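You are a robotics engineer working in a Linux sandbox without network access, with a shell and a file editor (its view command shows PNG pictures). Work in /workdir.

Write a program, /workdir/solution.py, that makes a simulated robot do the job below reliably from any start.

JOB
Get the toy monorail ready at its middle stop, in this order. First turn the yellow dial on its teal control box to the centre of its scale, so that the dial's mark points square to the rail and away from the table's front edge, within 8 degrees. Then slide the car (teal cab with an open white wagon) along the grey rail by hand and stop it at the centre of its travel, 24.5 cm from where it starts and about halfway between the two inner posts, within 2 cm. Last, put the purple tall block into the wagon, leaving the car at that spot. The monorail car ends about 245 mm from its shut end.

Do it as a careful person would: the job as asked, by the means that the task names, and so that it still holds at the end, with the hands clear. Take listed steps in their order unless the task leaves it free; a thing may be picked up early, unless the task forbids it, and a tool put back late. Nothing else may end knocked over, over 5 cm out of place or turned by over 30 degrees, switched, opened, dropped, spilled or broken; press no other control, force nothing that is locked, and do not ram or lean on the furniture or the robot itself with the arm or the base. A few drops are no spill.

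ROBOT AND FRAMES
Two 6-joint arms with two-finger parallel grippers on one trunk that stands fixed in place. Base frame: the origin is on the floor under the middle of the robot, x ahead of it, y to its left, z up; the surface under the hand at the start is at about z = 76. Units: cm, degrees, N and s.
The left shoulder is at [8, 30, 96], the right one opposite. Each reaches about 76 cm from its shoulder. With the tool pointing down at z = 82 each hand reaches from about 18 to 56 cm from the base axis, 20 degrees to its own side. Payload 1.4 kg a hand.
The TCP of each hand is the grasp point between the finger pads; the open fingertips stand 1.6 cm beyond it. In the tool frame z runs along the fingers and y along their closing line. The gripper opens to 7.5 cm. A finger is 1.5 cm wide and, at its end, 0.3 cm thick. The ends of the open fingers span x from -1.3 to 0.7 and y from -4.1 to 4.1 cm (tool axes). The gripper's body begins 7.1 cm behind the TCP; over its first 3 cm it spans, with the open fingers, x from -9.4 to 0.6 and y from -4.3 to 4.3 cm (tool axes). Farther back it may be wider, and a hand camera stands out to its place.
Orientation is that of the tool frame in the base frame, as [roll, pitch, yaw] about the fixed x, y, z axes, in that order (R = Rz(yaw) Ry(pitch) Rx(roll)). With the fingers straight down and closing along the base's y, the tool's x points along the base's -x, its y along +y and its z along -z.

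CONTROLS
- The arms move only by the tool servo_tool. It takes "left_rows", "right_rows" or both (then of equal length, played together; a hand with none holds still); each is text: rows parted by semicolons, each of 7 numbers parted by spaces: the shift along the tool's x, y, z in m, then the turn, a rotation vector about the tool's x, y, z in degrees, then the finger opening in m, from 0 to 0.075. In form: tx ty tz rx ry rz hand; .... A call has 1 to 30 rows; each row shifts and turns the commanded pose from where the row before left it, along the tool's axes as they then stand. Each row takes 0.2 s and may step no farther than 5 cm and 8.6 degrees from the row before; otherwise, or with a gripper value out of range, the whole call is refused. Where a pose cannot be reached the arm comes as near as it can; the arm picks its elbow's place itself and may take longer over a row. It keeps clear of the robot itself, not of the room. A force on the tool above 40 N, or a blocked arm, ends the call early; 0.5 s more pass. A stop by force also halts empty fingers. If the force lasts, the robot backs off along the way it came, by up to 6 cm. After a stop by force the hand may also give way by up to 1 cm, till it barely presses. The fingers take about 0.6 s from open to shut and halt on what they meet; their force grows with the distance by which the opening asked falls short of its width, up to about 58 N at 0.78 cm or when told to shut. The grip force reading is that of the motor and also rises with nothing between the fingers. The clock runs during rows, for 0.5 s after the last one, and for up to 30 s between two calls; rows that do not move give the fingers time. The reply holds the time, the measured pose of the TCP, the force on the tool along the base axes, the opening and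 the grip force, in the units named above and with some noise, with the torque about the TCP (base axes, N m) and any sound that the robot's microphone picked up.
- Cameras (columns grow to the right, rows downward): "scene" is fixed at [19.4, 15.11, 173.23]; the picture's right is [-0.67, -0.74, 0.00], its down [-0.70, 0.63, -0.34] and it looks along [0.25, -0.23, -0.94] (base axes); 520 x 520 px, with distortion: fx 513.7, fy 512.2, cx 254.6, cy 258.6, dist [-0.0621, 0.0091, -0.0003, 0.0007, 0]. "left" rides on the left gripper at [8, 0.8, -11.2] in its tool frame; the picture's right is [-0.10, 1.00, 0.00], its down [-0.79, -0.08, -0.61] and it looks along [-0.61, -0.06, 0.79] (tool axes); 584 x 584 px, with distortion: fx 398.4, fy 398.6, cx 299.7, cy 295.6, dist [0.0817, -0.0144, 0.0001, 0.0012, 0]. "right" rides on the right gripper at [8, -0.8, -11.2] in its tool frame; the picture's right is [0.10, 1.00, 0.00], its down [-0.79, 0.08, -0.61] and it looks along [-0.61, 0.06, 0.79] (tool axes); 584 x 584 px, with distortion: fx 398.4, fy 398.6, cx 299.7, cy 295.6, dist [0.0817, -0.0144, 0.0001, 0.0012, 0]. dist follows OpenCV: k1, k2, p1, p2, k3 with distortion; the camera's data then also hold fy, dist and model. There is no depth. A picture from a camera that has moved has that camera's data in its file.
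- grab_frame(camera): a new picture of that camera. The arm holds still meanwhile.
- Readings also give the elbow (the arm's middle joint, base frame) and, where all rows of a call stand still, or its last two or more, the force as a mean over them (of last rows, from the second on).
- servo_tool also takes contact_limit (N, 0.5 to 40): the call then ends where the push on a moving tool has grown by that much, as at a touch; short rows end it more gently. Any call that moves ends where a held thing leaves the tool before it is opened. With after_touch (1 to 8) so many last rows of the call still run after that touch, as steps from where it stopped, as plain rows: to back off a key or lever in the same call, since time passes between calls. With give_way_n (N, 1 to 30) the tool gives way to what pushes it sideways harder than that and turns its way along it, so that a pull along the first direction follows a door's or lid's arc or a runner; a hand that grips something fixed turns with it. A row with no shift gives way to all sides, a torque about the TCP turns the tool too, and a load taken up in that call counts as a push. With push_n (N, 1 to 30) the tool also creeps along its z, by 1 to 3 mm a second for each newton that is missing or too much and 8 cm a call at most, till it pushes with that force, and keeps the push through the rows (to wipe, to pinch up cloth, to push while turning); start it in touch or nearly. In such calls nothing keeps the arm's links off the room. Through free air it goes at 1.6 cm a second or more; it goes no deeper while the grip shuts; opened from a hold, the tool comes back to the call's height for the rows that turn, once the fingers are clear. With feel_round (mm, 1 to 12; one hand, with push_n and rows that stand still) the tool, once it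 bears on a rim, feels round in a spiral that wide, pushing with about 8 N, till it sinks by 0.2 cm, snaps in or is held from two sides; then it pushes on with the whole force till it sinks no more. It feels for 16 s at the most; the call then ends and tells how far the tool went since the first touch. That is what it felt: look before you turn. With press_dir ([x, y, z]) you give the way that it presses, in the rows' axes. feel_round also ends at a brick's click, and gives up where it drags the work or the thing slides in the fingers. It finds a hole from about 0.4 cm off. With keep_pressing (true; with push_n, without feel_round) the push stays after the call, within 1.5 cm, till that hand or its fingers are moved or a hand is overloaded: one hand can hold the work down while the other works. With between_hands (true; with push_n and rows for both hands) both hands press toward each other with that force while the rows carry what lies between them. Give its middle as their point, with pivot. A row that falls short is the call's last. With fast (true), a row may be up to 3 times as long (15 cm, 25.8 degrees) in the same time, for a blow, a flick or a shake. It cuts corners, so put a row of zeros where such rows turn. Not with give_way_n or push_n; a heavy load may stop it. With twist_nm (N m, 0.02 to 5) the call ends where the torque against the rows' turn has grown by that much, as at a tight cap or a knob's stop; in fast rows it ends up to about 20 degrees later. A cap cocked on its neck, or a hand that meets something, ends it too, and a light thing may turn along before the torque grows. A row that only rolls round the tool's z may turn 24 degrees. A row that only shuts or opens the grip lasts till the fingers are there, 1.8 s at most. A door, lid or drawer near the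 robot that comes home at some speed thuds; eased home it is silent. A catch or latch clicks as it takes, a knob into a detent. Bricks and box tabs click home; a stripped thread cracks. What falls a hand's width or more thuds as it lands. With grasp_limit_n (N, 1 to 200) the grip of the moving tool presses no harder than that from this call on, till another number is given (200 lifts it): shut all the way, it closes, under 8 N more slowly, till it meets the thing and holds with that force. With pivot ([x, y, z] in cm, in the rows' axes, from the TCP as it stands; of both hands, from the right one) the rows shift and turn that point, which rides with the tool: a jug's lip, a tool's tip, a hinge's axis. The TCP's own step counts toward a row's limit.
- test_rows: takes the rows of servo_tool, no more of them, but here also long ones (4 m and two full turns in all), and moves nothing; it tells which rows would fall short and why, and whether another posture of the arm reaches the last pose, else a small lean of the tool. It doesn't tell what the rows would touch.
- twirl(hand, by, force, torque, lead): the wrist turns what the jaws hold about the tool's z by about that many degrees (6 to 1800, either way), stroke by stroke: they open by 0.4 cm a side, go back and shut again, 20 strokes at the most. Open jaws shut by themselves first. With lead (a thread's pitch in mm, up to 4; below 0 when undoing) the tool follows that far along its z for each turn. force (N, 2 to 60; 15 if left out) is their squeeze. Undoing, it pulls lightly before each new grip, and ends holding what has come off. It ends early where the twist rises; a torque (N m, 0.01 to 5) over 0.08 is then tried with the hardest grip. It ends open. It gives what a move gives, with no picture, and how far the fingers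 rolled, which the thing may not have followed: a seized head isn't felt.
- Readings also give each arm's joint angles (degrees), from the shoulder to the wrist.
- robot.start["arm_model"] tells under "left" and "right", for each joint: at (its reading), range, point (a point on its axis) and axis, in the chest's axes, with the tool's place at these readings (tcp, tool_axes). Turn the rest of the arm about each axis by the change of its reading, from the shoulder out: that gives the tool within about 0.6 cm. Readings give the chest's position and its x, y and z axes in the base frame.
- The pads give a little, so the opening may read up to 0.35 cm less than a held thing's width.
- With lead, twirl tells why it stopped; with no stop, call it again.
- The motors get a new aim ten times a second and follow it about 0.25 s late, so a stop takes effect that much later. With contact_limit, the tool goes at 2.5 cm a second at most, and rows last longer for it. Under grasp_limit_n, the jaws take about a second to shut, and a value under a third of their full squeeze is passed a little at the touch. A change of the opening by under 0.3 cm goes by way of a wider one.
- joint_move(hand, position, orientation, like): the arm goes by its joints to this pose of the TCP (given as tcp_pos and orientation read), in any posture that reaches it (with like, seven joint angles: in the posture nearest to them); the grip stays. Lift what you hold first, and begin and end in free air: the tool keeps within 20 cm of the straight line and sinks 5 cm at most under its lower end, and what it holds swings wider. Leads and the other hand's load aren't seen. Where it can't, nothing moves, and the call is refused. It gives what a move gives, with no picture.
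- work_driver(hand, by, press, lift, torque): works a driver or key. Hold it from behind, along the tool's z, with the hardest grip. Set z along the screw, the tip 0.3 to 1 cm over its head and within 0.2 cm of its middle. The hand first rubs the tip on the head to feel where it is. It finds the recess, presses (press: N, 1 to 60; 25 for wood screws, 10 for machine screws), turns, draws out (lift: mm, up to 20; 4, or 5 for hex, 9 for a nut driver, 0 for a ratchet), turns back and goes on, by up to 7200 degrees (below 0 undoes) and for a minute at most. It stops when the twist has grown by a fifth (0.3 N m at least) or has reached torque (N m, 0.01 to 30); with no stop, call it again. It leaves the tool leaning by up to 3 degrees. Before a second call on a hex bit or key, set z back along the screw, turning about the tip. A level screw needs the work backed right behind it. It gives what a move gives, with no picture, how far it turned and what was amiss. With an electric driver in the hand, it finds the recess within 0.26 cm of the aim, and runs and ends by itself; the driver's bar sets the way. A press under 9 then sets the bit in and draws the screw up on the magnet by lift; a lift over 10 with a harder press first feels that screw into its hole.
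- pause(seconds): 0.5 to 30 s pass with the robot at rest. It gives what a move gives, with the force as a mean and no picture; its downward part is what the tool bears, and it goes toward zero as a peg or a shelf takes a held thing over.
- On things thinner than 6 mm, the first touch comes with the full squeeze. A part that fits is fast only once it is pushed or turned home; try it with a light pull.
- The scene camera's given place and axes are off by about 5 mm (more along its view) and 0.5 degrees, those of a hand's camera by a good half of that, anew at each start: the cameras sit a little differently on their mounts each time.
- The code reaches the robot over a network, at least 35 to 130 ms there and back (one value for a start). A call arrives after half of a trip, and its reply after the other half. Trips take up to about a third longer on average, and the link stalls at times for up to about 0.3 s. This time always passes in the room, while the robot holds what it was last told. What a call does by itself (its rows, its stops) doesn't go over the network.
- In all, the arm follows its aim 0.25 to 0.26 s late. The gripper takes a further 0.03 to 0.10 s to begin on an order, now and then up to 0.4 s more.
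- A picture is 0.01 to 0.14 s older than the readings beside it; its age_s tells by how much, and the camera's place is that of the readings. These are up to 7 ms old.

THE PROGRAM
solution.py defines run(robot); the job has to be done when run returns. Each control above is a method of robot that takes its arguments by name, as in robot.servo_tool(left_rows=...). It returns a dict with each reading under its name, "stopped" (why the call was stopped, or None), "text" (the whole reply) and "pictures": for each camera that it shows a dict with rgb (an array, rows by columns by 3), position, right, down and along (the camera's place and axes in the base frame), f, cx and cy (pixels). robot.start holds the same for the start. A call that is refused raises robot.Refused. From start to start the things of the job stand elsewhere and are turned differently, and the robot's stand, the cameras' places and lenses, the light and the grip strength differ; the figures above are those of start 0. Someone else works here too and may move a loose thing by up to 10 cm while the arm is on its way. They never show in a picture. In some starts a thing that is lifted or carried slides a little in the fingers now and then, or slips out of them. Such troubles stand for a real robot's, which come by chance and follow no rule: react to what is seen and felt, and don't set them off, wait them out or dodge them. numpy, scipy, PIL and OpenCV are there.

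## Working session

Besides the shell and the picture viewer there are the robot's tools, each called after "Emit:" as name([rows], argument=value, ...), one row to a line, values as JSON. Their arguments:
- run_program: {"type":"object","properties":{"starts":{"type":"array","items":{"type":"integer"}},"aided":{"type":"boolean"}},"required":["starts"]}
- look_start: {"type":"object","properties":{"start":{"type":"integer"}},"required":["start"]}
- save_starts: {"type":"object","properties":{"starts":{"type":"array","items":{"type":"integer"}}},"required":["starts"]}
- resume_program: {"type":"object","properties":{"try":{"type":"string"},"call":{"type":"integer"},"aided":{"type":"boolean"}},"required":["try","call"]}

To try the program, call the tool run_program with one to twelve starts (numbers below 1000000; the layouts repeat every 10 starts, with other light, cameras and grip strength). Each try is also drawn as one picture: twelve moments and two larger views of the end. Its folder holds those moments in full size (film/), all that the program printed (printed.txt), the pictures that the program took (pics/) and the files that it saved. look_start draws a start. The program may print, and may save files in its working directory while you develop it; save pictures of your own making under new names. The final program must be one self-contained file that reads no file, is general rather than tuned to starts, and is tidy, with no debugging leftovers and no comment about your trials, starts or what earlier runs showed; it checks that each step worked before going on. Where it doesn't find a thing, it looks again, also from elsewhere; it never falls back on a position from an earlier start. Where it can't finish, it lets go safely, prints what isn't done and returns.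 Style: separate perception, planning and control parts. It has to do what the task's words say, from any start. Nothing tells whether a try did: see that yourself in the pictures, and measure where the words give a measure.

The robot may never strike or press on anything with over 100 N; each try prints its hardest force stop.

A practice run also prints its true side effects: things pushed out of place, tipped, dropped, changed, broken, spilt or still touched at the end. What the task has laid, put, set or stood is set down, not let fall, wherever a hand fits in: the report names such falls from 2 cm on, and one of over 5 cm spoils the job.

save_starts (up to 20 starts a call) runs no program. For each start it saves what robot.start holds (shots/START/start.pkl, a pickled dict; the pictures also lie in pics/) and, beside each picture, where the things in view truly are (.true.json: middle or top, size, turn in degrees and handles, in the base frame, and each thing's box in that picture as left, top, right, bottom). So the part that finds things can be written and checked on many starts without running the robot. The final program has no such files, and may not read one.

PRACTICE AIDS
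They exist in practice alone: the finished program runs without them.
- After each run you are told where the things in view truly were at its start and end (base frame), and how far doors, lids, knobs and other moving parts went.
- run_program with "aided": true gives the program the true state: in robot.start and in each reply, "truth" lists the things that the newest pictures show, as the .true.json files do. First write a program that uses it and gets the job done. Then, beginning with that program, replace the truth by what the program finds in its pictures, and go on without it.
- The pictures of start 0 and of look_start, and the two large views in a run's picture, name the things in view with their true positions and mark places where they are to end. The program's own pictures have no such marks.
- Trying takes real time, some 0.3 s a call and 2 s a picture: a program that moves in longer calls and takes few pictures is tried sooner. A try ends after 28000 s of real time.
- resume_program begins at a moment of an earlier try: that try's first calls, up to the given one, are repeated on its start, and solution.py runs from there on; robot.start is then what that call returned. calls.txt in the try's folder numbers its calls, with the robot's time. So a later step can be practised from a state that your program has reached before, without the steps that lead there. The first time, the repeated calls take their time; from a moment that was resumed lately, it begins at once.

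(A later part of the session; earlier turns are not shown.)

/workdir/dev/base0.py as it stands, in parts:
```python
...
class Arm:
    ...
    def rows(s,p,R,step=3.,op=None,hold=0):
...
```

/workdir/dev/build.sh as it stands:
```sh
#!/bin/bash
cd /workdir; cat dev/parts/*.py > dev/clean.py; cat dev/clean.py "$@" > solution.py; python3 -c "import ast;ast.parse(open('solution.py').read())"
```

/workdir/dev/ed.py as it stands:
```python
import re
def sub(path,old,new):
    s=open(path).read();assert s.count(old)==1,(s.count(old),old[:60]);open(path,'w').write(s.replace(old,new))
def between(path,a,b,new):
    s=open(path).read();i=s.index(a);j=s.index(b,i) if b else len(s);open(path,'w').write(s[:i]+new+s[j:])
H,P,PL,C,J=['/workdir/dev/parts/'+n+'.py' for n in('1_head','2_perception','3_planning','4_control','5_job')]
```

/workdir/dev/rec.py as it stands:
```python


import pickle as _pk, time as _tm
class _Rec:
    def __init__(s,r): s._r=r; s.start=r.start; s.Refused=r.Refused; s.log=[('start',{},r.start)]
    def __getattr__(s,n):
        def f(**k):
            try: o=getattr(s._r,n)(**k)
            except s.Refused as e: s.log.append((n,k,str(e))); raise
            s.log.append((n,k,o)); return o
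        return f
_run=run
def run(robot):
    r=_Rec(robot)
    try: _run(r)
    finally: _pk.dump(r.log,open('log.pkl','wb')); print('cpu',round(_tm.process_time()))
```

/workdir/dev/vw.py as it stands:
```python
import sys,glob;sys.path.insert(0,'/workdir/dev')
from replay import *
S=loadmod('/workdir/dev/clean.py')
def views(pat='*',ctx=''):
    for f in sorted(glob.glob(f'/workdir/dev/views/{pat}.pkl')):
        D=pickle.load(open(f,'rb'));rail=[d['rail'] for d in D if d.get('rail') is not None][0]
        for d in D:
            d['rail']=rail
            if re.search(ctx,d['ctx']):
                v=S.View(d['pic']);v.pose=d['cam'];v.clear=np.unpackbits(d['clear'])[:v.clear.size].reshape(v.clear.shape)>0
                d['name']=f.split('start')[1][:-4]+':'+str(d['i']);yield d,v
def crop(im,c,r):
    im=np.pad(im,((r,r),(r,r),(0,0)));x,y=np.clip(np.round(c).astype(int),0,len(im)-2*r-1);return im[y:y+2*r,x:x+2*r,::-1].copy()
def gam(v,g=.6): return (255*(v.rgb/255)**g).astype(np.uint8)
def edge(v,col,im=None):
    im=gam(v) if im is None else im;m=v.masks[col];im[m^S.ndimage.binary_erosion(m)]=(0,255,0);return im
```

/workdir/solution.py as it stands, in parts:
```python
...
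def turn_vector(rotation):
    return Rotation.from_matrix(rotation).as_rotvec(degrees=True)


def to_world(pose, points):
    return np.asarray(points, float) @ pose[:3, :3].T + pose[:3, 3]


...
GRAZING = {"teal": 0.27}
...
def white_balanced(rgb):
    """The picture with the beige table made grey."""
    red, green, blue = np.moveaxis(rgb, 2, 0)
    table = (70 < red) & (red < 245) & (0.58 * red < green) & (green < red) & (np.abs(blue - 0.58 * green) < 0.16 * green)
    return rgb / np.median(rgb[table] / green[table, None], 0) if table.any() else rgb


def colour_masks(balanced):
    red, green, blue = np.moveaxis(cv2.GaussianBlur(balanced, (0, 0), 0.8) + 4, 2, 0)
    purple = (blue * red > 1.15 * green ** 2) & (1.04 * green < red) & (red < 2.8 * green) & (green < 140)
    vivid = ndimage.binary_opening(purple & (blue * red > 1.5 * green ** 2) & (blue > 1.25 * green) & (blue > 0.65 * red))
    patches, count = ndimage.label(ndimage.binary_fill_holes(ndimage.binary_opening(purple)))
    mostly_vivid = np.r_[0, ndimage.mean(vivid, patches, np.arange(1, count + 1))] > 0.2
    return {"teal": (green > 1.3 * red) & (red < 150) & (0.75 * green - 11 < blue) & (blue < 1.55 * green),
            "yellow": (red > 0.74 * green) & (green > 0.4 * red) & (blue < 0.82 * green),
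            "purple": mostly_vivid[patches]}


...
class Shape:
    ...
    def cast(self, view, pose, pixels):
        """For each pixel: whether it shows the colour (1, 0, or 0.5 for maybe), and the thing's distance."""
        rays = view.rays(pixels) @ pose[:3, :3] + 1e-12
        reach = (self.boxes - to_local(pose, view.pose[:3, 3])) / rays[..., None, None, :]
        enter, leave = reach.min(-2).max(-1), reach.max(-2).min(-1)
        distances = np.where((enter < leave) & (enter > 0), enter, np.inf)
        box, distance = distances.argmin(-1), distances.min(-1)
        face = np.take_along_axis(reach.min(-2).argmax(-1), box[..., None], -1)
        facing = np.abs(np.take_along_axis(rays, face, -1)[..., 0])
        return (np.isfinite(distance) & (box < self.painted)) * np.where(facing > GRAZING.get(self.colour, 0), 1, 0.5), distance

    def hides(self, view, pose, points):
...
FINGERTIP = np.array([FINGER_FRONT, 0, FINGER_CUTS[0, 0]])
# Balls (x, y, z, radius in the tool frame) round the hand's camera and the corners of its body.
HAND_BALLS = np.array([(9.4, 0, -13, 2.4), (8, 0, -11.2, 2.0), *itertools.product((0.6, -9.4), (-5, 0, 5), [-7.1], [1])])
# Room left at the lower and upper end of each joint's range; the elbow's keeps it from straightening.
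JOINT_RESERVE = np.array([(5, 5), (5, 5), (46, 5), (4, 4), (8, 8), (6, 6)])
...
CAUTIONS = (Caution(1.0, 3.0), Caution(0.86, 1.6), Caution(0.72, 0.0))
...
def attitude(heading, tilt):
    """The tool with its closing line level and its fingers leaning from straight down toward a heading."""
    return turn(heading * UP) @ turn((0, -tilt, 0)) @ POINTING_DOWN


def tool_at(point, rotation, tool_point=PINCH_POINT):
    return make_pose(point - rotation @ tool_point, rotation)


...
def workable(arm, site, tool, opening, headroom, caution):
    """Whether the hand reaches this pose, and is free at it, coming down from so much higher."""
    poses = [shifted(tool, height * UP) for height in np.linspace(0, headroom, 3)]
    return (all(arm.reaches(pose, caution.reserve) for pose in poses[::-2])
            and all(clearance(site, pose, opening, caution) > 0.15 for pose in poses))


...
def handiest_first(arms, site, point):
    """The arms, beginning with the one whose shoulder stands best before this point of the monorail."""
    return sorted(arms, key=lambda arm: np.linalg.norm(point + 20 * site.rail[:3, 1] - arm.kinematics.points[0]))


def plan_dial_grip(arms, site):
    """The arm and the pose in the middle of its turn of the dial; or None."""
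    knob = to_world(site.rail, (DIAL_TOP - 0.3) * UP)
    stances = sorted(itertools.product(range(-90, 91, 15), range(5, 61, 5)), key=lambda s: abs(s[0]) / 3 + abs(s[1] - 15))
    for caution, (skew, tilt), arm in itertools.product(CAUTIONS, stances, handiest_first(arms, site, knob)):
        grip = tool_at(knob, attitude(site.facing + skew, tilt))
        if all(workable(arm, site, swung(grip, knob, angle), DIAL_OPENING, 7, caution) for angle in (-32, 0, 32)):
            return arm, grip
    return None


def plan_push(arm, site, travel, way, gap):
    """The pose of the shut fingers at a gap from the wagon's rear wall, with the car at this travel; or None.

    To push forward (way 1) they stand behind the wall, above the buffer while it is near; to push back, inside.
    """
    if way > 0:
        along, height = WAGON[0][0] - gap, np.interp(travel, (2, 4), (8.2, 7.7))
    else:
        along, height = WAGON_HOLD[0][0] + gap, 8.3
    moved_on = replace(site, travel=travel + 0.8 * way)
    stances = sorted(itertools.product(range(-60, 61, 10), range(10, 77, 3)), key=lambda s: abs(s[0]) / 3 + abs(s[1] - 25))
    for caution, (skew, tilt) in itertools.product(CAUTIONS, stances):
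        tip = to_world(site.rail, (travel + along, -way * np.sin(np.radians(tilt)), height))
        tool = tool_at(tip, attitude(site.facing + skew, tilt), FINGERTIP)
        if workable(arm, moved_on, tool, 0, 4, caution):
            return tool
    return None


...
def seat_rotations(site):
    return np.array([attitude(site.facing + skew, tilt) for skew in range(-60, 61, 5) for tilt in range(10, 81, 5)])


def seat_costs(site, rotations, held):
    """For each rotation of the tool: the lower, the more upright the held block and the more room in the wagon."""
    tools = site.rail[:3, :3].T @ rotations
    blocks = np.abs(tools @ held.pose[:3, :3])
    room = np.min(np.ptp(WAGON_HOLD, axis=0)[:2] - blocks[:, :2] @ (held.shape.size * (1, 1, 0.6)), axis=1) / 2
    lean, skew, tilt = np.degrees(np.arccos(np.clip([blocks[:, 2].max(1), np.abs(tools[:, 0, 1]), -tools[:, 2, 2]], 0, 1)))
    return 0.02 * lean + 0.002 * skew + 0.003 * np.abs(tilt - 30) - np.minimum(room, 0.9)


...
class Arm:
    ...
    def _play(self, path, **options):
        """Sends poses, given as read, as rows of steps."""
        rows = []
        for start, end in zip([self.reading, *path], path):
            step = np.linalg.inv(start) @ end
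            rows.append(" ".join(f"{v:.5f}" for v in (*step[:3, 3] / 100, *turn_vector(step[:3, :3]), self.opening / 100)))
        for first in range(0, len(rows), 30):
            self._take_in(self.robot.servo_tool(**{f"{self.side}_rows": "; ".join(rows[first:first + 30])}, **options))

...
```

```bash
cd /workdir; python3 - <<'EOF'
import sys;sys.path.insert(0,'dev')
from ed import *
sub(P,'''    table = (70 < red) & (red < 245) & (0.58 * red < green) & (green < red) & (np.abs(blue - 0.58 * green) < 0.16 * green)
''','''    beige = (0.58 * red < green) & (green < red) & (np.abs(blue - 0.58 * green) < 0.16 * green)
    table = beige & (70 < red) & (red < 245)
''')
sub(P,'''    vivid = ndimage.binary_opening(purple & (blue * red > 1.5 * green ** 2) & (blue > 1.25 * green) & (blue > 0.65 * red))
''','''    bluish = (blue > 1.25 * green) & (blue > 0.65 * red)
    vivid = ndimage.binary_opening(purple & bluish & (blue * red > 1.5 * green ** 2))
''')
sub(P,'''        return (np.isfinite(distance) & (box < self.painted)) * np.where(facing > GRAZING.get(self.colour, 0), 1, 0.5), distance
''','''        painted = np.isfinite(distance) & (box < self.painted)
        return painted * np.where(facing > GRAZING.get(self.colour, 0), 1, 0.5), distance
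''')
sub(PL,"(8, 0, -11.2, 2.0), *itertools","(8, 0, -11.2, 2.0),\n                       *itertools")
sub(PL,'''def tool_at(''','''def attitudes(site, skews, tilts, best_tilt):
    """The tool's rotations for these leans and turns away from facing the rail, the handiest first."""
    pairs = sorted(itertools.product(skews, tilts), key=lambda pair: abs(pair[0]) / 3 + abs(pair[1] - best_tilt))
    return np.array([attitude(site.facing + skew, tilt) for skew, tilt in pairs])


def tool_at(''')
between(PL,'    stances = sorted(itertools.product(range(-90','        if all(workable(arm, site, swung','''    rotations = attitudes(site, range(-90, 91, 15), range(5, 61, 5), 15)
    for caution, rotation, arm in itertools.product(CAUTIONS, rotations, handiest_first(arms, site, knob)):
        grip = tool_at(knob, rotation)
''')
between(PL,'    stances = sorted(itertools.product(range(-60','        if workable(arm, moved_on','''    for caution, rotation in itertools.product(CAUTIONS, attitudes(site, range(-60, 61, 10), range(10, 77, 3), 25)):
        tip = to_world(site.rail, (travel + along, -way * np.linalg.norm(rotation[:2, 2]), height))
        tool = tool_at(tip, rotation, FINGERTIP)
''')
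sub(PL,"    return np.array([attitude(site.facing + skew, tilt) for skew in range(-60, 61, 5) for tilt in range(10, 81, 5)])","    return attitudes(site, range(-60, 61, 5), range(10, 81, 5), 30)")
sub(PL,'''    lean, skew, tilt = np.degrees(np.arccos(np.clip([blocks[:, 2].max(1), np.abs(tools[:, 0, 1]), -tools[:, 2, 2]], 0, 1)))
''','''    cosines = blocks[:, 2].max(1), np.abs(tools[:, 0, 1]), -tools[:, 2, 2]
    lean, skew, tilt = np.degrees(np.arccos(np.clip(cosines, 0, 1)))
''')
sub(C,'''            rows.append(" ".join(f"{v:.5f}" for v in (*step[:3, 3] / 100, *turn_vector(step[:3, :3]), self.opening / 100)))
''','''            numbers = *step[:3, 3] / 100, *turn_vector(step[:3, :3]), self.opening / 100
            rows.append(" ".join(f"{number:.5f}" for number in numbers))
''')
EOF
dev/build.sh; python3 dev/t4.py | sed 's/ [0-9.]*s\b//g' | head -3; python3 - <<'EOF'
import re,ast
s=open('/workdir/solution.py').read();t=ast.parse(s)
names={n.name for n in ast.walk(t) if isinstance(n,(ast.FunctionDef,ast.ClassDef))}|{n.id for n in ast.walk(t) if isinstance(n,ast.Name) and n.id.isupper()}
print([n for n in names if len(re.findall(r'\b'+n+r'\b',s))<2])
for f in ast.walk(t):
    if isinstance(f,ast.FunctionDef):
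        st={n.id for n in ast.walk(f) if isinstance(n,ast.Name) and isinstance(n.ctx,ast.Store)}|{a.arg for a in f.args.args}
        ld={n.id for n in ast.walk(f) if isinstance(n,ast.Name) and isinstance(n.ctx,ast.Load)}
        if st-ld-{'_','self'}: print(f.name,st-ld)
EOF
dev/build.sh dev/rec.py
```

```text
0 right (0,15) left (0,37) (0,40) (0,49) back (0,49) pick left (73,50) 3 seat (5,50) -0.83 lift 3
1 right (0,15) left (0,49) (0,49) (0,55) back (0,55) pick left (38,60) 2 seat (0,60) -0.62 lift 4
2 right (0,15) left (0,49) (0,52) (0,67) back False pick left (44,70) 3 seat (5,70) -0.77 lift 3
[]
find_cab {'_', 'area'}
```

Emit:
run_program(starts=[130,241,352,463,574,685,796,807,918,1029])

```text
start 130: the program ran to its end; ended at 167 s after 118 calls; force stops 0; side effects: none; picture: runs/014_start130/film.png
truly, at the start (base frame, cm): monorail speed dial middle [40.3, -19.1, 81.4], turned to -40.0 degrees (shut -60.0, open 60.0); monorail car middle [51.1, -8.3, 83.1], slid to 0.0 (shut 0.0, open 49.0); 30 mm tall block middle [55.9, 16.8, 77.5], turned 118.0 degrees; monorail wagon top [49.1, -10.3, 83.4], turned -135.0 degrees; 40 mm tall block middle [52.9, -24.9, 77.5], turned -155.0 degrees; 30 mm tall block middle [23.2, -40.4, 77.5], turned -121.0 degrees; 27 mm gear middle [18.4, -25.5, 76.4], turned 135.0 degrees; 40 mm tall block middle [34.9, -7.9, 77.5], turned 108.0 degrees; monorail cord middle [61.1, -41.4, 77.7]; model lift crank middle [66.0, -30.1, 82.2], turned to -0.0 degrees (shut 0.0, open 360.0); 50 mm tall block middle [39.6, -3.4, 77.5], turned 152.0 degrees; 28 mm wheel middle [50.3, 5.7, 76.7], turned -122.0 degrees; 40 mm axle middle [45.6, 2.9, 76.3], turned -16.0 degrees; 44 mm wheel middle [70.9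, 27.7, 76.7], turned 61.0 degrees; test table second drawer middle [55.7, -7.6, 66.0], slid to 0.0 (shut 0.0, open 33.0); model lift cage middle [78.5, -29.0, 80.3], slid to -0.0 (shut 0.0, open 28.0)
truly, at the end (base frame, cm): monorail speed dial middle [40.3, -19.1, 81.4], turned to -1.1 degrees (shut -60.0, open 60.0); monorail car middle [67.8, 8.4, 83.1], slid to 23.61 (shut 0.0, open 49.0); 30 mm tall block middle [65.4, 6.3, 84.9], turned 53.0 degrees; monorail wagon top [65.8, 6.4, 83.4], turned -135.0 degrees; 30 mm tall block middle [14.7, -48.9, 77.5], turned -137.0 degrees; 30 mm tall block middle [20.4, -46.1, 77.5], turned -129.0 degrees; 30 mm tall block middle [11.9, -54.6, 77.5], turned -145.0 degrees; 30 mm tall block middle [23.2, -40.4, 77.5], turned -121.0 degrees; colour sorter sort button middle [30.2, -56.4, 79.6], slid to -0.0 (shut 0.0, open 0.3); colour sorter switch middle [37.4, -47.9, 80.4], turned to -0.0 degrees (shut 0.0, open 50.0); 27 mm gear middle [18.4, -25.5, 76.4], turned 135.0 degrees
truly, parts that move: monorail speed dial turns from -60 (shut) to 60 (open) degrees: -40 at the start, -40.3 to -1.1 on the way, -1.1 at the end; monorail car slides from 0 (shut) to 490 (open) mm: 0 at the start, 0 to 236.1 on the way, 236.1 at the end; model lift crank turns from 0 (shut) to 360 (open) degrees: -0 at the start, -0 to -0 on the way, -0 at the end; test table second drawer slides from 0 (shut) to 330 (open) mm: 0 at the start, 0 to 0 on the way, 0 at the end; model lift cage slides from 0 (shut) to 280 (open) mm: -0 at the start, -0 to -0 on the way, -0 at the end; colour sorter switch turns from 0 (shut) to 50 (open) degrees: -0 at the start, -0 to -0 on the way, -0 at the end; air tipper vent button slides from 0 (shut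) to 3 (open) mm: -0 at the start, -0 to -0 on the way, -0 at the end; test table first drawer slides from 0 (shut) to 330 (open) mm: 0 at the start, 0 to 0 on the way, 0 at the end
The dial stands 0.5 degrees from the centre of its scale.
The car stands 23.5 cm from its shut end.
The block is in the wagon, and the car 23.6 cm from its shut end.
The job is done.
cpu 9

start 241: the program ran to its end; ended at 170 s after 117 calls; force stops 0; side effects: none; picture: runs/014_start241/film.png
truly, at the start (base frame, cm): monorail speed dial middle [40.3, -26.2, 81.4], turned to -40.0 degrees (shut -60.0, open 60.0); monorail car middle [51.1, -15.3, 83.1], slid to 0.0 (shut 0.0, open 49.0); 30 mm tall block middle [59.4, 5.9, 77.5], turned 173.0 degrees; monorail wagon top [49.1, -17.4, 83.4], turned -135.0 degrees; 40 mm tall block middle [54.5, -26.2, 77.5], turned -155.0 degrees; 30 mm tall block middle [24.8, -41.8, 77.5], turned -121.0 degrees; 40 mm tall block middle [36.5, -9.3, 77.5], turned 108.0 degrees; 27 mm gear middle [18.4, -32.5, 76.4], turned 135.0 degrees; 30 mm tall block middle [22.0, -47.4, 77.5], turned -129.0 degrees; 50 mm tall block middle [41.2, -4.8, 77.5], turned 152.0 degrees; model lift crank middle [66.0, -37.2, 82.2], turned to -0.0 degrees (shut 0.0, open 360.0); monorail cord middle [61.1, -48.5, 77.7]; 28 mm wheel middle [52.0, 4.3, 76.7], turned -122.0 degrees; test table second drawer middle [55.7, -14.7, 66.0], slid to 0.0 (shut 0.0, open 33.0); 40 mm axle middle [47.2, 1.6, 76.3], turned -16.0 degrees; 30 mm tall block middle [16.3, -50.3, 77.5], turned -137.0 degrees
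truly, at the end (base frame, cm): monorail speed dial middle [40.3, -26.2, 81.4], turned to -0.5 degrees (shut -60.0, open 60.0); monorail car middle [68.3, 1.8, 83.1], slid to 24.24 (shut 0.0, open 49.0); 30 mm tall block middle [66.1, -0.2, 84.9], turned 137.0 degrees; monorail wagon top [66.2, -0.3, 83.4], turned -135.0 degrees; 30 mm tall block middle [16.3, -50.3, 77.5], turned -137.0 degrees; 30 mm tall block middle [22.0, -47.4, 77.5], turned -129.0 degrees; 30 mm tall block middle [13.5, -55.9, 77.5], turned -145.0 degrees; 30 mm tall block middle [24.8, -41.8, 77.5], turned -121.0 degrees; 47 mm gear middle [4.2, -46.7, 76.4], turned 135.0 degrees; 27 mm gear middle [18.4, -32.5, 76.4], turned 135.0 degrees; colour sorter sort button middle [30.2, -63.4, 79.6], slid to -0.0 (shut 0.0, open 0.3); colour sorter switch middle [37.4, -55.0, 80.4], turned to -0.0 degrees (shut 0.0, open 50.0); colour sorter fork middle [43.7, -69.1, 84.5], slid to 0.0 (shut -8.0, open 8.0)
truly, parts that move: monorail speed dial turns from -60 (shut) to 60 (open) degrees: -40 at the start, -40.1 to -0.5 on the way, -0.5 at the end; monorail car slides from 0 (shut) to 490 (open) mm: 0 at the start, 0 to 242.4 on the way, 242.4 at the end; model lift crank turns from 0 (shut) to 360 (open) degrees: -0 at the start, -0 to -0 on the way, -0 at the end; test table second drawer slides from 0 (shut) to 330 (open) mm: 0 at the start, 0 to 0 on the way, 0 at the end; colour sorter sort button slides from 0 (shut) to 3 (open) mm: -0 at the start, -0 to -0 on the way, -0 at the end; colour sorter fork slides from -80 (shut) to 80 (open) mm: 0 at the start, 0 to 0 on the way, 0 at the end; colour sorter switch turns from 0 (shut) to 50 (open) degrees: -0 at the start, -0 to -0 on the way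, -0 at the end; air tipper vent button slides from 0 (shut) to 3 (open) mm: -0 at the start, -0 to -0 on the way, -0 at the end
The dial stands 0.2 degrees from the centre of its scale.
The car stands 23.8 cm from its shut end.
The block is in the wagon, and the car 23.8 cm from its shut end.
The job is done.
cpu 10

start 352: the program ran to its end; ended at 154 s after 105 calls; force stops 0; side effects: none; picture: runs/014_start352/film.png
truly, at the start (base frame, cm): monorail speed dial middle [47.4, -19.1, 81.4], turned to -40.0 degrees (shut -60.0, open 60.0); monorail car middle [58.2, -8.3, 83.1], slid to 0.0 (shut 0.0, open 49.0); 30 mm tall block middle [67.0, 22.6, 77.5], turned 89.0 degrees; monorail wagon top [56.1, -10.3, 83.4], turned -135.0 degrees; 30 mm tall block middle [30.5, -40.2, 77.5], turned -121.0 degrees; 27 mm gear middle [25.5, -25.5, 76.4], turned 135.0 degrees; 30 mm tall block middle [27.6, -45.9, 77.5], turned -129.0 degrees; 40 mm tall block middle [60.2, -24.7, 77.5], turned -155.0 degrees; 40 mm tall block middle [42.2, -7.7, 77.5], turned 108.0 degrees; test table third drawer middle [28.9, -41.6, 66.0], slid to 0.0 (shut 0.0, open 33.0); colour sorter sort button middle [37.3, -56.4, 79.6], slid to -0.0 (shut 0.0, open 0.3); 30 mm building block middle [14.9, -36.0, 76.8], turned 135.0 degrees; 30 mm tall block middle [22.0, -48.7, 77.5], turned -137.0 degrees; 50 mm tall block middle [46.9, -3.2, 77.5], turned 152.0 degrees; 28 mm wheel middle [57.6, 5.9, 76.7], turned -122.0 degrees; 40 mm axle middle [52.9, 3.1, 76.3], turned -16.0 degrees
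truly, at the end (base frame, cm): monorail speed dial middle [47.4, -19.1, 81.4], turned to -0.3 degrees (shut -60.0, open 60.0); monorail car middle [75.8, 9.3, 83.1], slid to 24.88 (shut 0.0, open 49.0); 30 mm tall block middle [73.7, 7.2, 84.9], turned 53.0 degrees; monorail wagon top [73.7, 7.3, 83.4], turned -135.0 degrees; 30 mm tall block middle [22.0, -48.7, 77.5], turned -137.0 degrees; 30 mm tall block middle [27.6, -45.9, 77.5], turned -129.0 degrees; 30 mm tall block middle [19.2, -54.4, 77.5], turned -145.0 degrees; 30 mm building block middle [14.9, -36.0, 76.8], turned 135.0 degrees; 30 mm tall block middle [30.5, -40.2, 77.5], turned -121.0 degrees; colour sorter sort button middle [37.3, -56.4, 79.6], slid to -0.0 (shut 0.0, open 0.3); 27 mm gear middle [25.5, -25.5, 76.4], turned 135.0 degrees; colour sorter switch middle [44.5, -47.9, 80.4], turned to -0.0 degrees (shut 0.0, open 50.0); test table third drawer middle [28.9, -41.6, 66.0], slid to 0.0 (shut 0.0, open 33.0); colour sorter fork middle [50.7, -62.1, 84.5], slid to 0.0 (shut -8.0, open 8.0); gearbox rig input gear middle [24.5, -85.3, 85.0], turned to 0.0 degrees (shut 0.0, open 360.0)
truly, parts that move: monorail speed dial turns from -60 (shut) to 60 (open) degrees: -40 at the start, -40 to -0.3 on the way, -0.3 at the end; monorail car slides from 0 (shut) to 490 (open) mm: 0 at the start, 0 to 248.8 on the way, 248.8 at the end; test table third drawer slides from 0 (shut) to 330 (open) mm: 0 at the start, 0 to 0 on the way, 0 at the end; colour sorter sort button slides from 0 (shut) to 3 (open) mm: -0 at the start, -0 to -0 on the way, -0 at the end; model lift crank turns from 0 (shut) to 360 (open) degrees: -0 at the start, -0 to -0 on the way, -0 at the end; colour sorter fork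 slides from -80 (shut) to 80 (open) mm: 0 at the start, 0 to 0 on the way, 0 at the end; colour sorter switch turns from 0 (shut) to 50 (open) degrees: -0 at the start, -0 to -0 on the way, -0 at the end; test table second drawer slides from 0 (shut) to 330 (open) mm: 0 at the start, 0 to 0 on the way, 0 at the end
The dial stands 0.2 degrees from the centre of its scale.
The car stands 24.7 cm from its shut end.
The block is in the wagon, and the car 24.7 cm from its shut end.
The job is done.
cpu 10

start 463: the program ran to its end; ended at 195 s after 138 calls; force stops 0; side effects: none; picture: runs/014_start463/film.png
truly, at the start (base frame, cm): monorail speed dial middle [40.3, -19.1, 81.4], turned to -40.0 degrees (shut -60.0, open 60.0); monorail car middle [51.1, -8.3, 83.1], slid to 0.0 (shut 0.0, open 49.0); 30 mm tall block middle [57.1, 19.9, 77.5], turned -177.0 degrees; monorail wagon top [49.1, -10.3, 83.4], turned -135.0 degrees; 30 mm tall block middle [29.1, -39.0, 77.5], turned -121.0 degrees; 40 mm tall block middle [58.8, -23.4, 77.5], turned -155.0 degrees; 27 mm gear middle [18.4, -25.5, 76.4], turned 135.0 degrees; 40 mm tall block middle [40.7, -6.5, 77.5], turned 108.0 degrees; monorail cord middle [61.1, -41.4, 77.7]; model lift crank middle [66.0, -30.1, 82.2], turned to -0.0 degrees (shut 0.0, open 360.0); 28 mm wheel middle [56.1, 7.2, 76.7], turned -122.0 degrees; 50 mm tall block middle [45.4, -2.0, 77.5], turned 152.0 degrees; 40 mm axle middle [51.5, 4.4, 76.3], turned -16.0 degrees; test table second drawer middle [55.7, -7.6, 66.0], slid to 0.0 (shut 0.0, open 33.0); 44 mm wheel middle [76.7, 29.1, 76.7], turned 61.0 degrees; model lift cage middle [78.5, -29.0, 80.3], slid to -0.0 (shut 0.0, open 28.0)
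truly, at the end (base frame, cm): monorail speed dial middle [40.3, -19.1, 81.4], turned to -0.7 degrees (shut -60.0, open 60.0); monorail car middle [68.1, 8.7, 83.1], slid to 24.01 (shut 0.0, open 49.0); 30 mm tall block middle [66.0, 6.6, 84.9], turned 136.0 degrees; monorail wagon top [66.0, 6.7, 83.4], turned -135.0 degrees; 30 mm tall block middle [20.6, -47.4, 77.5], turned -137.0 degrees; 30 mm tall block middle [17.7, -53.1, 77.5], turned -145.0 degrees; 30 mm tall block middle [26.2, -44.6, 77.5], turned -129.0 degrees; colour sorter sort button middle [30.2, -56.4, 79.6], slid to -0.0 (shut 0.0, open 0.3); 30 mm tall block middle [29.1, -39.0, 77.5], turned -121.0 degrees; colour sorter switch middle [37.4, -47.9, 80.4], turned to -0.0 degrees (shut 0.0, open 50.0); 27 mm gear middle [18.4, -25.5, 76.4], turned 135.0 degrees; gearbox rig output gear middle [12.1, -90.6, 85.0], turned to 0.0 degrees (shut 0.0, open 360.0)
truly, parts that move: monorail speed dial turns from -60 (shut) to 60 (open) degrees: -40 at the start, -40.2 to -0.7 on the way, -0.7 at the end; monorail car slides from 0 (shut) to 490 (open) mm: 0 at the start, 0 to 240.1 on the way, 240.1 at the end; model lift crank turns from 0 (shut) to 360 (open) degrees: -0 at the start, -0 to -0 on the way, -0 at the end; test table second drawer slides from 0 (shut) to 330 (open) mm: 0 at the start, 0 to 0 on the way, 0 at the end; model lift cage slides from 0 (shut) to 280 (open) mm: -0 at the start, -0 to -0 on the way, -0 at the end; colour sorter switch turns from 0 (shut) to 50 (open) degrees: -0 at the start, -0 to -0 on the way, -0 at the end; colour sorter fork slides from -80 (shut) to 80 (open) mm: 0 at the start, 0 to 0 on the way, 0 at the end; air tipper vent button slides from 0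 (shut) to 3 (open) mm: -0 at the start, -0 to -0 on the way, -0 at the end
The dial stands 1.0 degrees from the centre of its scale.
The car stands 23.9 cm from its shut end.
The block is in the wagon, and the car 24.1 cm from its shut end.
The job is done.
cpu 9

start 574: the program ran to its end; ended at 151 s after 104 calls; force stops 0; side effects: none; picture: runs/014_start574/film.png
truly, at the start (base frame, cm): monorail speed dial middle [43.8, -22.6, 81.4], turned to -40.0 degrees (shut -60.0, open 60.0); monorail car middle [54.7, -11.8, 83.1], slid to 0.0 (shut 0.0, open 49.0); 30 mm tall block middle [60.4, 14.3, 77.5], turned 12.0 degrees; monorail wagon top [52.6, -13.9, 83.4], turned -135.0 degrees; 40 mm tall block middle [57.1, -27.7, 77.5], turned -155.0 degrees; 30 mm tall block middle [27.4, -43.3, 77.5], turned -121.0 degrees; 40 mm tall block middle [39.2, -10.7, 77.5], turned 108.0 degrees; colour sorter switch middle [41.0, -51.4, 80.4], turned to -0.0 degrees (shut 0.0, open 50.0); 50 mm tall block middle [43.8, -6.2, 77.5], turned 152.0 degrees; model lift crank middle [69.6, -33.7, 82.2], turned to -0.0 degrees (shut 0.0, open 360.0); monorail cord middle [64.6, -44.9, 77.7]; 28 mm wheel middle [54.6, 2.8, 76.7], turned -122.0 degrees; 40 mm axle middle [49.9, 0.1, 76.3], turned -16.0 degrees; test table second drawer middle [59.3, -11.2, 66.0], slid to 0.0 (shut 0.0, open 33.0); 44 mm wheel middle [75.0, 24.8, 76.7], turned 61.0 degrees; model lift cage middle [82.0, -32.5, 80.3], slid to -0.0 (shut 0.0, open 28.0)
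truly, at the end (base frame, cm): monorail speed dial middle [43.8, -22.6, 81.4], turned to -0.8 degrees (shut -60.0, open 60.0); monorail car middle [71.7, 5.2, 83.1], slid to 24.04 (shut 0.0, open 49.0); 30 mm tall block middle [69.5, 3.0, 84.9], turned 49.0 degrees; monorail wagon top [69.6, 3.1, 83.4], turned -135.0 degrees; 30 mm tall block middle [19.0, -51.8, 77.5], turned -137.0 degrees; 30 mm tall block middle [24.6, -48.9, 77.5], turned -129.0 degrees; 30 mm tall block middle [16.1, -57.4, 77.5], turned -145.0 degrees; 47 mm gear middle [7.8, -43.1, 76.4], turned 135.0 degrees; 30 mm tall block middle [27.4, -43.3, 77.5], turned -121.0 degrees; colour sorter sort button middle [33.7, -59.9, 79.6], slid to -0.0 (shut 0.0, open 0.3); 27 mm gear middle [21.9, -29.0, 76.4], turned 135.0 degrees; colour sorter switch middle [41.0, -51.4, 80.4], turned to -0.0 degrees (shut 0.0, open 50.0); colour sorter fork middle [47.2, -65.6, 84.5], slid to 0.0 (shut -8.0, open 8.0)
truly, parts that move: monorail speed dial turns from -60 (shut) to 60 (open) degrees: -40 at the start, -40.1 to -0.8 on the way, -0.8 at the end; monorail car slides from 0 (shut) to 490 (open) mm: 0 at the start, 0 to 240.4 on the way, 240.4 at the end; colour sorter switch turns from 0 (shut) to 50 (open) degrees: -0 at the start, -0 to -0 on the way, -0 at the end; model lift crank turns from 0 (shut) to 360 (open) degrees: -0 at the start, -0 to -0 on the way, -0 at the end; test table second drawer slides from 0 (shut) to 330 (open) mm: 0 at the start, 0 to 0 on the way, 0 at the end; model lift cage slides from 0 (shut) to 280 (open) mm: -0 at the start, -0 to -0 on the way, -0 at the end; colour sorter fork slides from -80 (shut) to 80 (open) mm: 0 at the start, 0 to 0 on the way, 0 at the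 end; air tipper vent button slides from 0 (shut) to 3 (open) mm: -0 at the start, -0 to -0 on the way, -0 at the end
The dial stands 0.1 degrees from the centre of its scale.
The car stands 23.6 cm from its shut end.
The block is in the wagon, and the car 23.7 cm from its shut end.
The job is done.
cpu 10

start 685: the program ran to its end; ended at 133 s after 104 calls; force stops 0; side effects: none; picture: runs/014_start685/film.png
truly, at the start (base frame, cm): monorail speed dial middle [47.0, 10.0, 81.4], turned to -40.0 degrees (shut -60.0, open 60.0); monorail car middle [47.0, 25.3, 83.1], slid to 0.0 (shut 0.0, open 49.0); 30 mm tall block middle [36.2, 49.7, 77.5], turned -106.0 degrees; monorail wagon top [47.0, 22.4, 83.4], turned -90.0 degrees; 47 mm gear middle [36.0, -30.0, 76.4], turned -180.0 degrees; 50 mm tall block middle [32.4, 25.7, 77.5], turned -163.0 degrees; 30 mm tall block middle [49.0, -30.0, 77.5], turned -100.0 degrees; 30 mm tall block middle [47.0, -24.0, 77.5], turned -92.0 degrees; 40 mm axle middle [32.2, 34.5, 76.3], turned 29.0 degrees; 28 mm wheel middle [33.6, 39.8, 76.7], turned -77.0 degrees; 30 mm building block middle [33.0, -20.0, 76.8], turned -180.0 degrees; 40 mm tall block middle [32.3, 19.2, 77.5], turned 153.0 degrees; 30 mm tall block middle [49.0, -18.0, 77.5], turned -84.0 degrees; 30 mm tall block middle [47.0, -12.0, 77.5], turned -76.0 degrees; 40 mm tall block middle [57.0, 20.0, 77.5], turned -110.0 degrees; 27 mm gear middle [36.0, -10.0, 76.4], turned -180.0 degrees
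truly, at the end (base frame, cm): monorail speed dial middle [47.0, 10.0, 81.4], turned to -0.5 degrees (shut -60.0, open 60.0); monorail car middle [47.0, 50.3, 83.1], slid to 24.96 (shut 0.0, open 49.0); 30 mm tall block middle [47.2, 47.5, 84.9], turned -90.0 degrees; monorail wagon top [47.0, 47.4, 83.4], turned -90.0 degrees; 28 mm wheel middle [33.6, 39.8, 76.7], turned -77.0 degrees; 40 mm axle middle [32.2, 34.5, 76.3], turned 29.0 degrees; 44 mm wheel middle [32.5, 69.8, 76.7], turned 106.0 degrees; 47 mm gear middle [36.0, -30.0, 76.4], turned -180.0 degrees; 50 mm tall block middle [32.4, 25.7, 77.5], turned -163.0 degrees; 30 mm building block middle [33.0, -20.0, 76.8], turned -180.0 degrees; 40 mm tall block middle [32.3, 19.2, 77.5], turned 153.0 degrees; 30 mm tall block middle [49.0, -30.0, 77.5], turned -100.0 degrees; 30 mm tall block middle [47.0, -24.0, 77.5], turned -92.0 degrees; 30 mm tall block middle [56.0, 52.0, 77.5], turned -80.0 degrees
truly, parts that move: monorail speed dial turns from -60 (shut) to 60 (open) degrees: -40 at the start, -40 to -0.5 on the way, -0.5 at the end; monorail car slides from 0 (shut) to 490 (open) mm: 0 at the start, 0 to 249.6 on the way, 249.6 at the end; colour sorter sort button slides from 0 (shut) to 3 (open) mm: -0 at the start, -0 to -0 on the way, -0 at the end; colour sorter switch turns from 0 (shut) to 50 (open) degrees: -0 at the start, -0 to -0 on the way, -0 at the end; model lift crank turns from 0 (shut) to 360 (open) degrees: -0 at the start, -0 to -0 on the way, -0 at the end; model lift cage slides from 0 (shut) to 280 (open) mm: -0 at the start, -0 to -0 on the way, -0 at the end; air tipper vent button slides from 0 (shut) to 3 (open) mm: -0 at the start, -0 to -0 on the way, -0 at the end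; air tipper pump slides from 0 (shut) to 40 (open) mm: -0 at the start, -0 to -0 on the way, -0 at the end
The dial stands 1.3 degrees from the centre of its scale.
The car stands 24.6 cm from its shut end.
The block is in the wagon, and the car 24.6 cm from its shut end.
The job is done.
cpu 7

start 796: the program ran to its end; ended at 135 s after 101 calls; force stops 0; side effects: none; picture: runs/014_start796/film.png
truly, at the start (base frame, cm): monorail speed dial middle [47.0, 10.0, 81.4], turned to -40.0 degrees (shut -60.0, open 60.0); monorail car middle [47.0, 25.3, 83.1], slid to 0.0 (shut 0.0, open 49.0); 30 mm tall block middle [36.9, 53.3, 77.5], turned 44.0 degrees; monorail wagon top [47.0, 22.4, 83.4], turned -90.0 degrees; 50 mm tall block middle [35.4, 27.7, 77.5], turned -163.0 degrees; 47 mm gear middle [36.0, -30.0, 76.4], turned -180.0 degrees; 40 mm axle middle [35.2, 36.4, 76.3], turned 29.0 degrees; 40 mm tall block middle [35.3, 21.2, 77.5], turned 153.0 degrees; 30 mm tall block middle [52.0, -28.1, 77.5], turned -100.0 degrees; 28 mm wheel middle [36.6, 41.7, 76.7], turned -77.0 degrees; 30 mm tall block middle [50.0, -22.1, 77.5], turned -92.0 degrees; 30 mm building block middle [36.0, -18.1, 76.8], turned -180.0 degrees; 30 mm tall block middle [52.0, -16.1, 77.5], turned -84.0 degrees; 27 mm gear middle [36.0, -10.0, 76.4], turned -180.0 degrees; 40 mm tall block middle [60.0, 21.9, 77.5], turned -110.0 degrees; test table second drawer middle [49.8, 29.0, 66.0], slid to 0.0 (shut 0.0, open 33.0)
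truly, at the end (base frame, cm): monorail speed dial middle [47.0, 10.0, 81.4], turned to -0.6 degrees (shut -60.0, open 60.0); monorail car middle [47.0, 49.0, 83.1], slid to 23.69 (shut 0.0, open 49.0); 30 mm tall block middle [47.0, 46.2, 84.9], turned 1.0 degrees; monorail wagon top [47.0, 46.1, 83.4], turned -90.0 degrees; 28 mm wheel middle [36.6, 41.7, 76.7], turned -77.0 degrees; 40 mm axle middle [35.2, 36.4, 76.3], turned 29.0 degrees; 50 mm tall block middle [35.4, 27.7, 77.5], turned -163.0 degrees; 47 mm gear middle [36.0, -30.0, 76.4], turned -180.0 degrees; dynamo lamp lamp switch middle [46.0, -58.0, 87.0], turned to -0.0 degrees (shut 0.0, open 50.0); dynamo lamp crank middle [41.5, -63.7, 81.8], turned to 0.0 degrees (shut 0.0, open 360.0); 40 mm tall block middle [35.3, 21.2, 77.5], turned 153.0 degrees; 44 mm wheel middle [35.5, 71.8, 76.7], turned 106.0 degrees; 30 mm building block middle [36.0, -18.1, 76.8], turned -180.0 degrees; 30 mm tall block middle [52.0, -28.1, 77.5], turned -100.0 degrees
truly, parts that move: monorail speed dial turns from -60 (shut) to 60 (open) degrees: -40 at the start, -40.1 to -0.6 on the way, -0.6 at the end; monorail car slides from 0 (shut) to 490 (open) mm: 0 at the start, 0 to 236.9 on the way, 236.9 at the end; test table second drawer slides from 0 (shut) to 330 (open) mm: 0 at the start, 0 to 0 on the way, 0 at the end; test table third drawer slides from 0 (shut) to 330 (open) mm: 0 at the start, 0 to 0 on the way, 0 at the end; dynamo lamp lamp switch turns from 0 (shut) to 50 (open) degrees: -0 at the start, -0 to -0 on the way, -0 at the end; colour sorter sort button slides from 0 (shut) to 3 (open) mm: -0 at the start, -0 to -0 on the way, -0 at the end; model lift crank turns from 0 (shut) to 360 (open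) degrees: -0 at the start, -0 to -0 on the way, -0 at the end; colour sorter switch turns from 0 (shut) to 50 (open) degrees: -0 at the start, -0 to -0 on the way, -0 at the end
The dial stands 0.3 degrees from the centre of its scale.
The car stands 23.8 cm from its shut end.
The block is in the wagon, and the car 23.8 cm from its shut end.
The job is done.
cpu 7

start 807: the program ran to its end; ended at 174 s after 123 calls; force stops 0; side effects: none; picture: runs/014_start807/film.png
truly, at the start (base frame, cm): monorail speed dial middle [43.8, -15.6, 81.4], turned to -40.0 degrees (shut -60.0, open 60.0); monorail car middle [54.7, -4.7, 83.1], slid to 0.0 (shut 0.0, open 49.0); 30 mm tall block middle [58.1, 17.5, 77.5], turned -56.0 degrees; monorail wagon top [52.6, -6.8, 83.4], turned -135.0 degrees; colour sorter switch middle [41.0, -44.4, 80.4], turned to -0.0 degrees (shut 0.0, open 50.0); 30 mm tall block middle [27.7, -35.9, 77.5], turned -121.0 degrees; 30 mm tall block middle [24.9, -41.6, 77.5], turned -129.0 degrees; 40 mm tall block middle [57.4, -20.4, 77.5], turned -155.0 degrees; 27 mm gear middle [21.9, -21.9, 76.4], turned 135.0 degrees; 30 mm tall block middle [19.2, -44.4, 77.5], turned -137.0 degrees; 28 mm wheel middle [54.9, 10.2, 76.7], turned -122.0 degrees; 40 mm axle middle [50.1, 7.4, 76.3], turned -16.0 degrees; test table third drawer middle [25.3, -38.0, 66.0], slid to 0.0 (shut 0.0, open 33.0); monorail cord middle [64.6, -37.9, 77.7]; 40 mm tall block middle [39.5, -3.4, 77.5], turned 108.0 degrees; colour sorter fork middle [47.2, -58.5, 84.5], slid to 0.0 (shut -8.0, open 8.0)
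truly, at the end (base frame, cm): monorail speed dial middle [43.8, -15.6, 81.4], turned to -0.1 degrees (shut -60.0, open 60.0); monorail car middle [71.4, 12.0, 83.1], slid to 23.7 (shut 0.0, open 49.0); 30 mm tall block middle [69.3, 9.6, 84.9], turned -126.0 degrees; monorail wagon top [69.4, 10.0, 83.4], turned -135.0 degrees; 30 mm tall block middle [16.4, -50.1, 77.5], turned -145.0 degrees; 30 mm tall block middle [19.2, -44.4, 77.5], turned -137.0 degrees; 30 mm tall block middle [24.9, -41.6, 77.5], turned -129.0 degrees; colour sorter sort button middle [33.7, -52.8, 79.6], slid to -0.0 (shut 0.0, open 0.3); 30 mm tall block middle [27.7, -35.9, 77.5], turned -121.0 degrees; colour sorter switch middle [41.0, -44.4, 80.4], turned to -0.0 degrees (shut 0.0, open 50.0); test table third drawer middle [25.3, -38.0, 66.0], slid to 0.0 (shut 0.0, open 33.0); 27 mm gear middle [21.9, -21.9, 76.4], turned 135.0 degrees; colour sorter fork middle [47.2, -58.5, 84.5], slid to 0.0 (shut -8.0, open 8.0); gearbox rig output gear middle [15.6, -87.0, 85.0], turned to 0.0 degrees (shut 0.0, open 360.0)
truly, parts that move: monorail speed dial turns from -60 (shut) to 60 (open) degrees: -40 at the start, -40.1 to -0.1 on the way, -0.1 at the end; monorail car slides from 0 (shut) to 490 (open) mm: 0 at the start, 0 to 237 on the way, 237 at the end; colour sorter switch turns from 0 (shut) to 50 (open) degrees: -0 at the start, -0 to -0 on the way, -0 at the end; test table third drawer slides from 0 (shut) to 330 (open) mm: 0 at the start, 0 to 0 on the way, 0 at the end; colour sorter fork slides from -80 (shut) to 80 (open) mm: 0 at the start, 0 to 0 on the way, 0 at the end; model lift crank turns from 0 (shut) to 360 (open) degrees: -0 at the start, -0 to -0 on the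 way, -0 at the end; colour sorter sort button slides from 0 (shut) to 3 (open) mm: -0 at the start, -0 to -0 on the way, -0 at the end; test table second drawer slides from 0 (shut) to 330 (open) mm: 0 at the start, 0 to 0 on the way, 0 at the end
The dial stands 0.7 degrees from the centre of its scale.
The car stands 23.6 cm from its shut end.
The block is in the wagon, and the car 23.6 cm from its shut end.
The job is done.
cpu 9

start 918: the program ran to its end; ended at 148 s after 102 calls; force stops 0; side effects: none; picture: runs/014_start918/film.png
truly, at the start (base frame, cm): monorail speed dial middle [40.3, -19.1, 81.4], turned to -40.0 degrees (shut -60.0, open 60.0); monorail car middle [51.1, -8.3, 83.1], slid to 0.0 (shut 0.0, open 49.0); 30 mm tall block middle [57.6, 15.2, 77.5], turned -88.0 degrees; monorail wagon top [49.1, -10.3, 83.4], turned -135.0 degrees; colour sorter switch middle [37.4, -47.9, 80.4], turned to -0.0 degrees (shut 0.0, open 50.0); 40 mm tall block middle [54.9, -22.9, 77.5], turned -155.0 degrees; 30 mm tall block middle [22.3, -44.1, 77.5], turned -129.0 degrees; 27 mm gear middle [18.4, -25.5, 76.4], turned 135.0 degrees; monorail cord middle [61.1, -41.4, 77.7]; 40 mm tall block middle [36.8, -6.0, 77.5], turned 108.0 degrees; model lift crank middle [66.0, -30.1, 82.2], turned to -0.0 degrees (shut 0.0, open 360.0); 28 mm wheel middle [52.3, 7.6, 76.7], turned -122.0 degrees; 40 mm axle middle [47.6, 4.9, 76.3], turned -16.0 degrees; 30 mm tall block middle [16.7, -47.0, 77.5], turned -137.0 degrees; 50 mm tall block middle [41.5, -1.5, 77.5], turned 152.0 degrees; colour sorter fork middle [43.7, -62.1, 84.5], slid to 0.0 (shut -8.0, open 8.0)
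truly, at the end (base frame, cm): monorail speed dial middle [40.3, -19.1, 81.4], turned to -0.3 degrees (shut -60.0, open 60.0); monorail car middle [68.5, 9.1, 83.1], slid to 24.52 (shut 0.0, open 49.0); 30 mm tall block middle [66.0, 7.0, 84.9], turned -131.0 degrees; monorail wagon top [66.4, 7.0, 83.4], turned -135.0 degrees; 30 mm tall block middle [16.7, -47.0, 77.5], turned -137.0 degrees; 30 mm tall block middle [22.3, -44.1, 77.5], turned -129.0 degrees; 30 mm tall block middle [13.9, -52.6, 77.5], turned -145.0 degrees; 30 mm tall block middle [25.2, -38.5, 77.5], turned -121.0 degrees; colour sorter sort button middle [30.2, -56.4, 79.6], slid to -0.0 (shut 0.0, open 0.3); colour sorter switch middle [37.4, -47.9, 80.4], turned to -0.0 degrees (shut 0.0, open 50.0); 27 mm gear middle [18.4, -25.5, 76.4], turned 135.0 degrees; colour sorter fork middle [43.7, -62.1, 84.5], slid to 0.0 (shut -8.0, open 8.0)
truly, parts that move: monorail speed dial turns from -60 (shut) to 60 (open) degrees: -40 at the start, -40 to -0.3 on the way, -0.3 at the end; monorail car slides from 0 (shut) to 490 (open) mm: 0 at the start, 0 to 245.2 on the way, 245.2 at the end; colour sorter switch turns from 0 (shut) to 50 (open) degrees: -0 at the start, -0 to -0 on the way, -0 at the end; model lift crank turns from 0 (shut) to 360 (open) degrees: -0 at the start, -0 to -0 on the way, -0 at the end; colour sorter fork slides from -80 (shut) to 80 (open) mm: 0 at the start, 0 to 0 on the way, 0 at the end; test table second drawer slides from 0 (shut) to 330 (open) mm: 0 at the start, 0 to 0 on the way, 0 at the end; air tipper vent button slides from 0 (shut) to 3 (open) mm: -0 at the start, -0 to -0 on the way, -0 at the end; test table first drawer slides from 0 (shut) to 330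 (open) mm: 0 at the start, 0 to 0 on the way, 0 at the end
The dial stands 0.2 degrees from the centre of its scale.
The car stands 24.4 cm from its shut end.
The block is in the wagon, and the car 24.4 cm from its shut end.
The job is done.
cpu 9

start 1029: the program ran to its end; ended at 209 s after 150 calls; force stops 0; side effects: none; picture: runs/014_start1029/film.png
truly, at the start (base frame, cm): monorail speed dial middle [40.3, -19.1, 81.4], turned to -40.0 degrees (shut -60.0, open 60.0); monorail car middle [51.1, -8.3, 83.1], slid to 0.0 (shut 0.0, open 49.0); 30 mm tall block middle [54.9, 18.0, 77.5], turned 56.0 degrees; monorail wagon top [49.1, -10.3, 83.4], turned -135.0 degrees; 40 mm tall block middle [53.7, -24.0, 77.5], turned -155.0 degrees; 27 mm gear middle [18.4, -25.5, 76.4], turned 135.0 degrees; 40 mm tall block middle [35.8, -7.1, 77.5], turned 108.0 degrees; monorail cord middle [61.1, -41.4, 77.7]; model lift crank middle [66.0, -30.1, 82.2], turned to -0.0 degrees (shut 0.0, open 360.0); 28 mm wheel middle [51.2, 6.5, 76.7], turned -122.0 degrees; 40 mm axle middle [46.5, 3.7, 76.3], turned -16.0 degrees; 50 mm tall block middle [40.4, -2.5, 77.5], turned 152.0 degrees; 44 mm wheel middle [71.7, 28.6, 76.7], turned 61.0 degrees; test table second drawer middle [55.7, -7.6, 66.0], slid to 0.0 (shut 0.0, open 33.0); model lift cage middle [78.5, -29.0, 80.3], slid to -0.0 (shut 0.0, open 28.0)
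truly, at the end (base frame, cm): monorail speed dial middle [40.3, -19.1, 81.4], turned to -1.3 degrees (shut -60.0, open 60.0); monorail car middle [68.2, 8.8, 83.1], slid to 24.07 (shut 0.0, open 49.0); 30 mm tall block middle [66.2, 6.6, 84.9], turned 60.0 degrees; monorail wagon top [66.1, 6.7, 83.4], turned -135.0 degrees; 30 mm tall block middle [15.6, -48.1, 77.5], turned -137.0 degrees; 30 mm tall block middle [21.2, -45.3, 77.5], turned -129.0 degrees; 30 mm tall block middle [12.7, -53.7, 77.5], turned -145.0 degrees; 30 mm tall block middle [24.0, -39.6, 77.5], turned -121.0 degrees; colour sorter sort button middle [30.2, -56.4, 79.6], slid to -0.0 (shut 0.0, open 0.3); colour sorter switch middle [37.4, -47.9, 80.4], turned to -0.0 degrees (shut 0.0, open 50.0); 27 mm gear middle [18.4, -25.5, 76.4], turned 135.0 degrees; colour sorter fork middle [43.7, -62.1, 84.5], slid to 0.0 (shut -8.0, open 8.0)
truly, parts that move: monorail speed dial turns from -60 (shut) to 60 (open) degrees: -40 at the start, -40.6 to -1.3 on the way, -1.3 at the end; monorail car slides from 0 (shut) to 490 (open) mm: 0 at the start, 0 to 240.7 on the way, 240.7 at the end; model lift crank turns from 0 (shut) to 360 (open) degrees: -0 at the start, -0 to -0 on the way, -0 at the end; test table second drawer slides from 0 (shut) to 330 (open) mm: 0 at the start, 0 to 0 on the way, 0 at the end; model lift cage slides from 0 (shut) to 280 (open) mm: -0 at the start, -0 to -0 on the way, -0 at the end; colour sorter switch turns from 0 (shut) to 50 (open) degrees: -0 at the start, -0 to -0 on the way, -0 at the end; colour sorter fork slides from -80 (shut) to 80 (open) mm: 0 at the start, 0 to 0 on the way, 0 at the end; air tipper vent button slides from 0 (shut) to 3 (open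) mm: -0 at the start, -0 to -0 on the way, -0 at the end
The dial stands 0.7 degrees from the centre of its scale.
The car stands 23.6 cm from its shut end.
The block is in the wagon, and the car 23.7 cm from its shut end.
The job is done.
cpu 10
```

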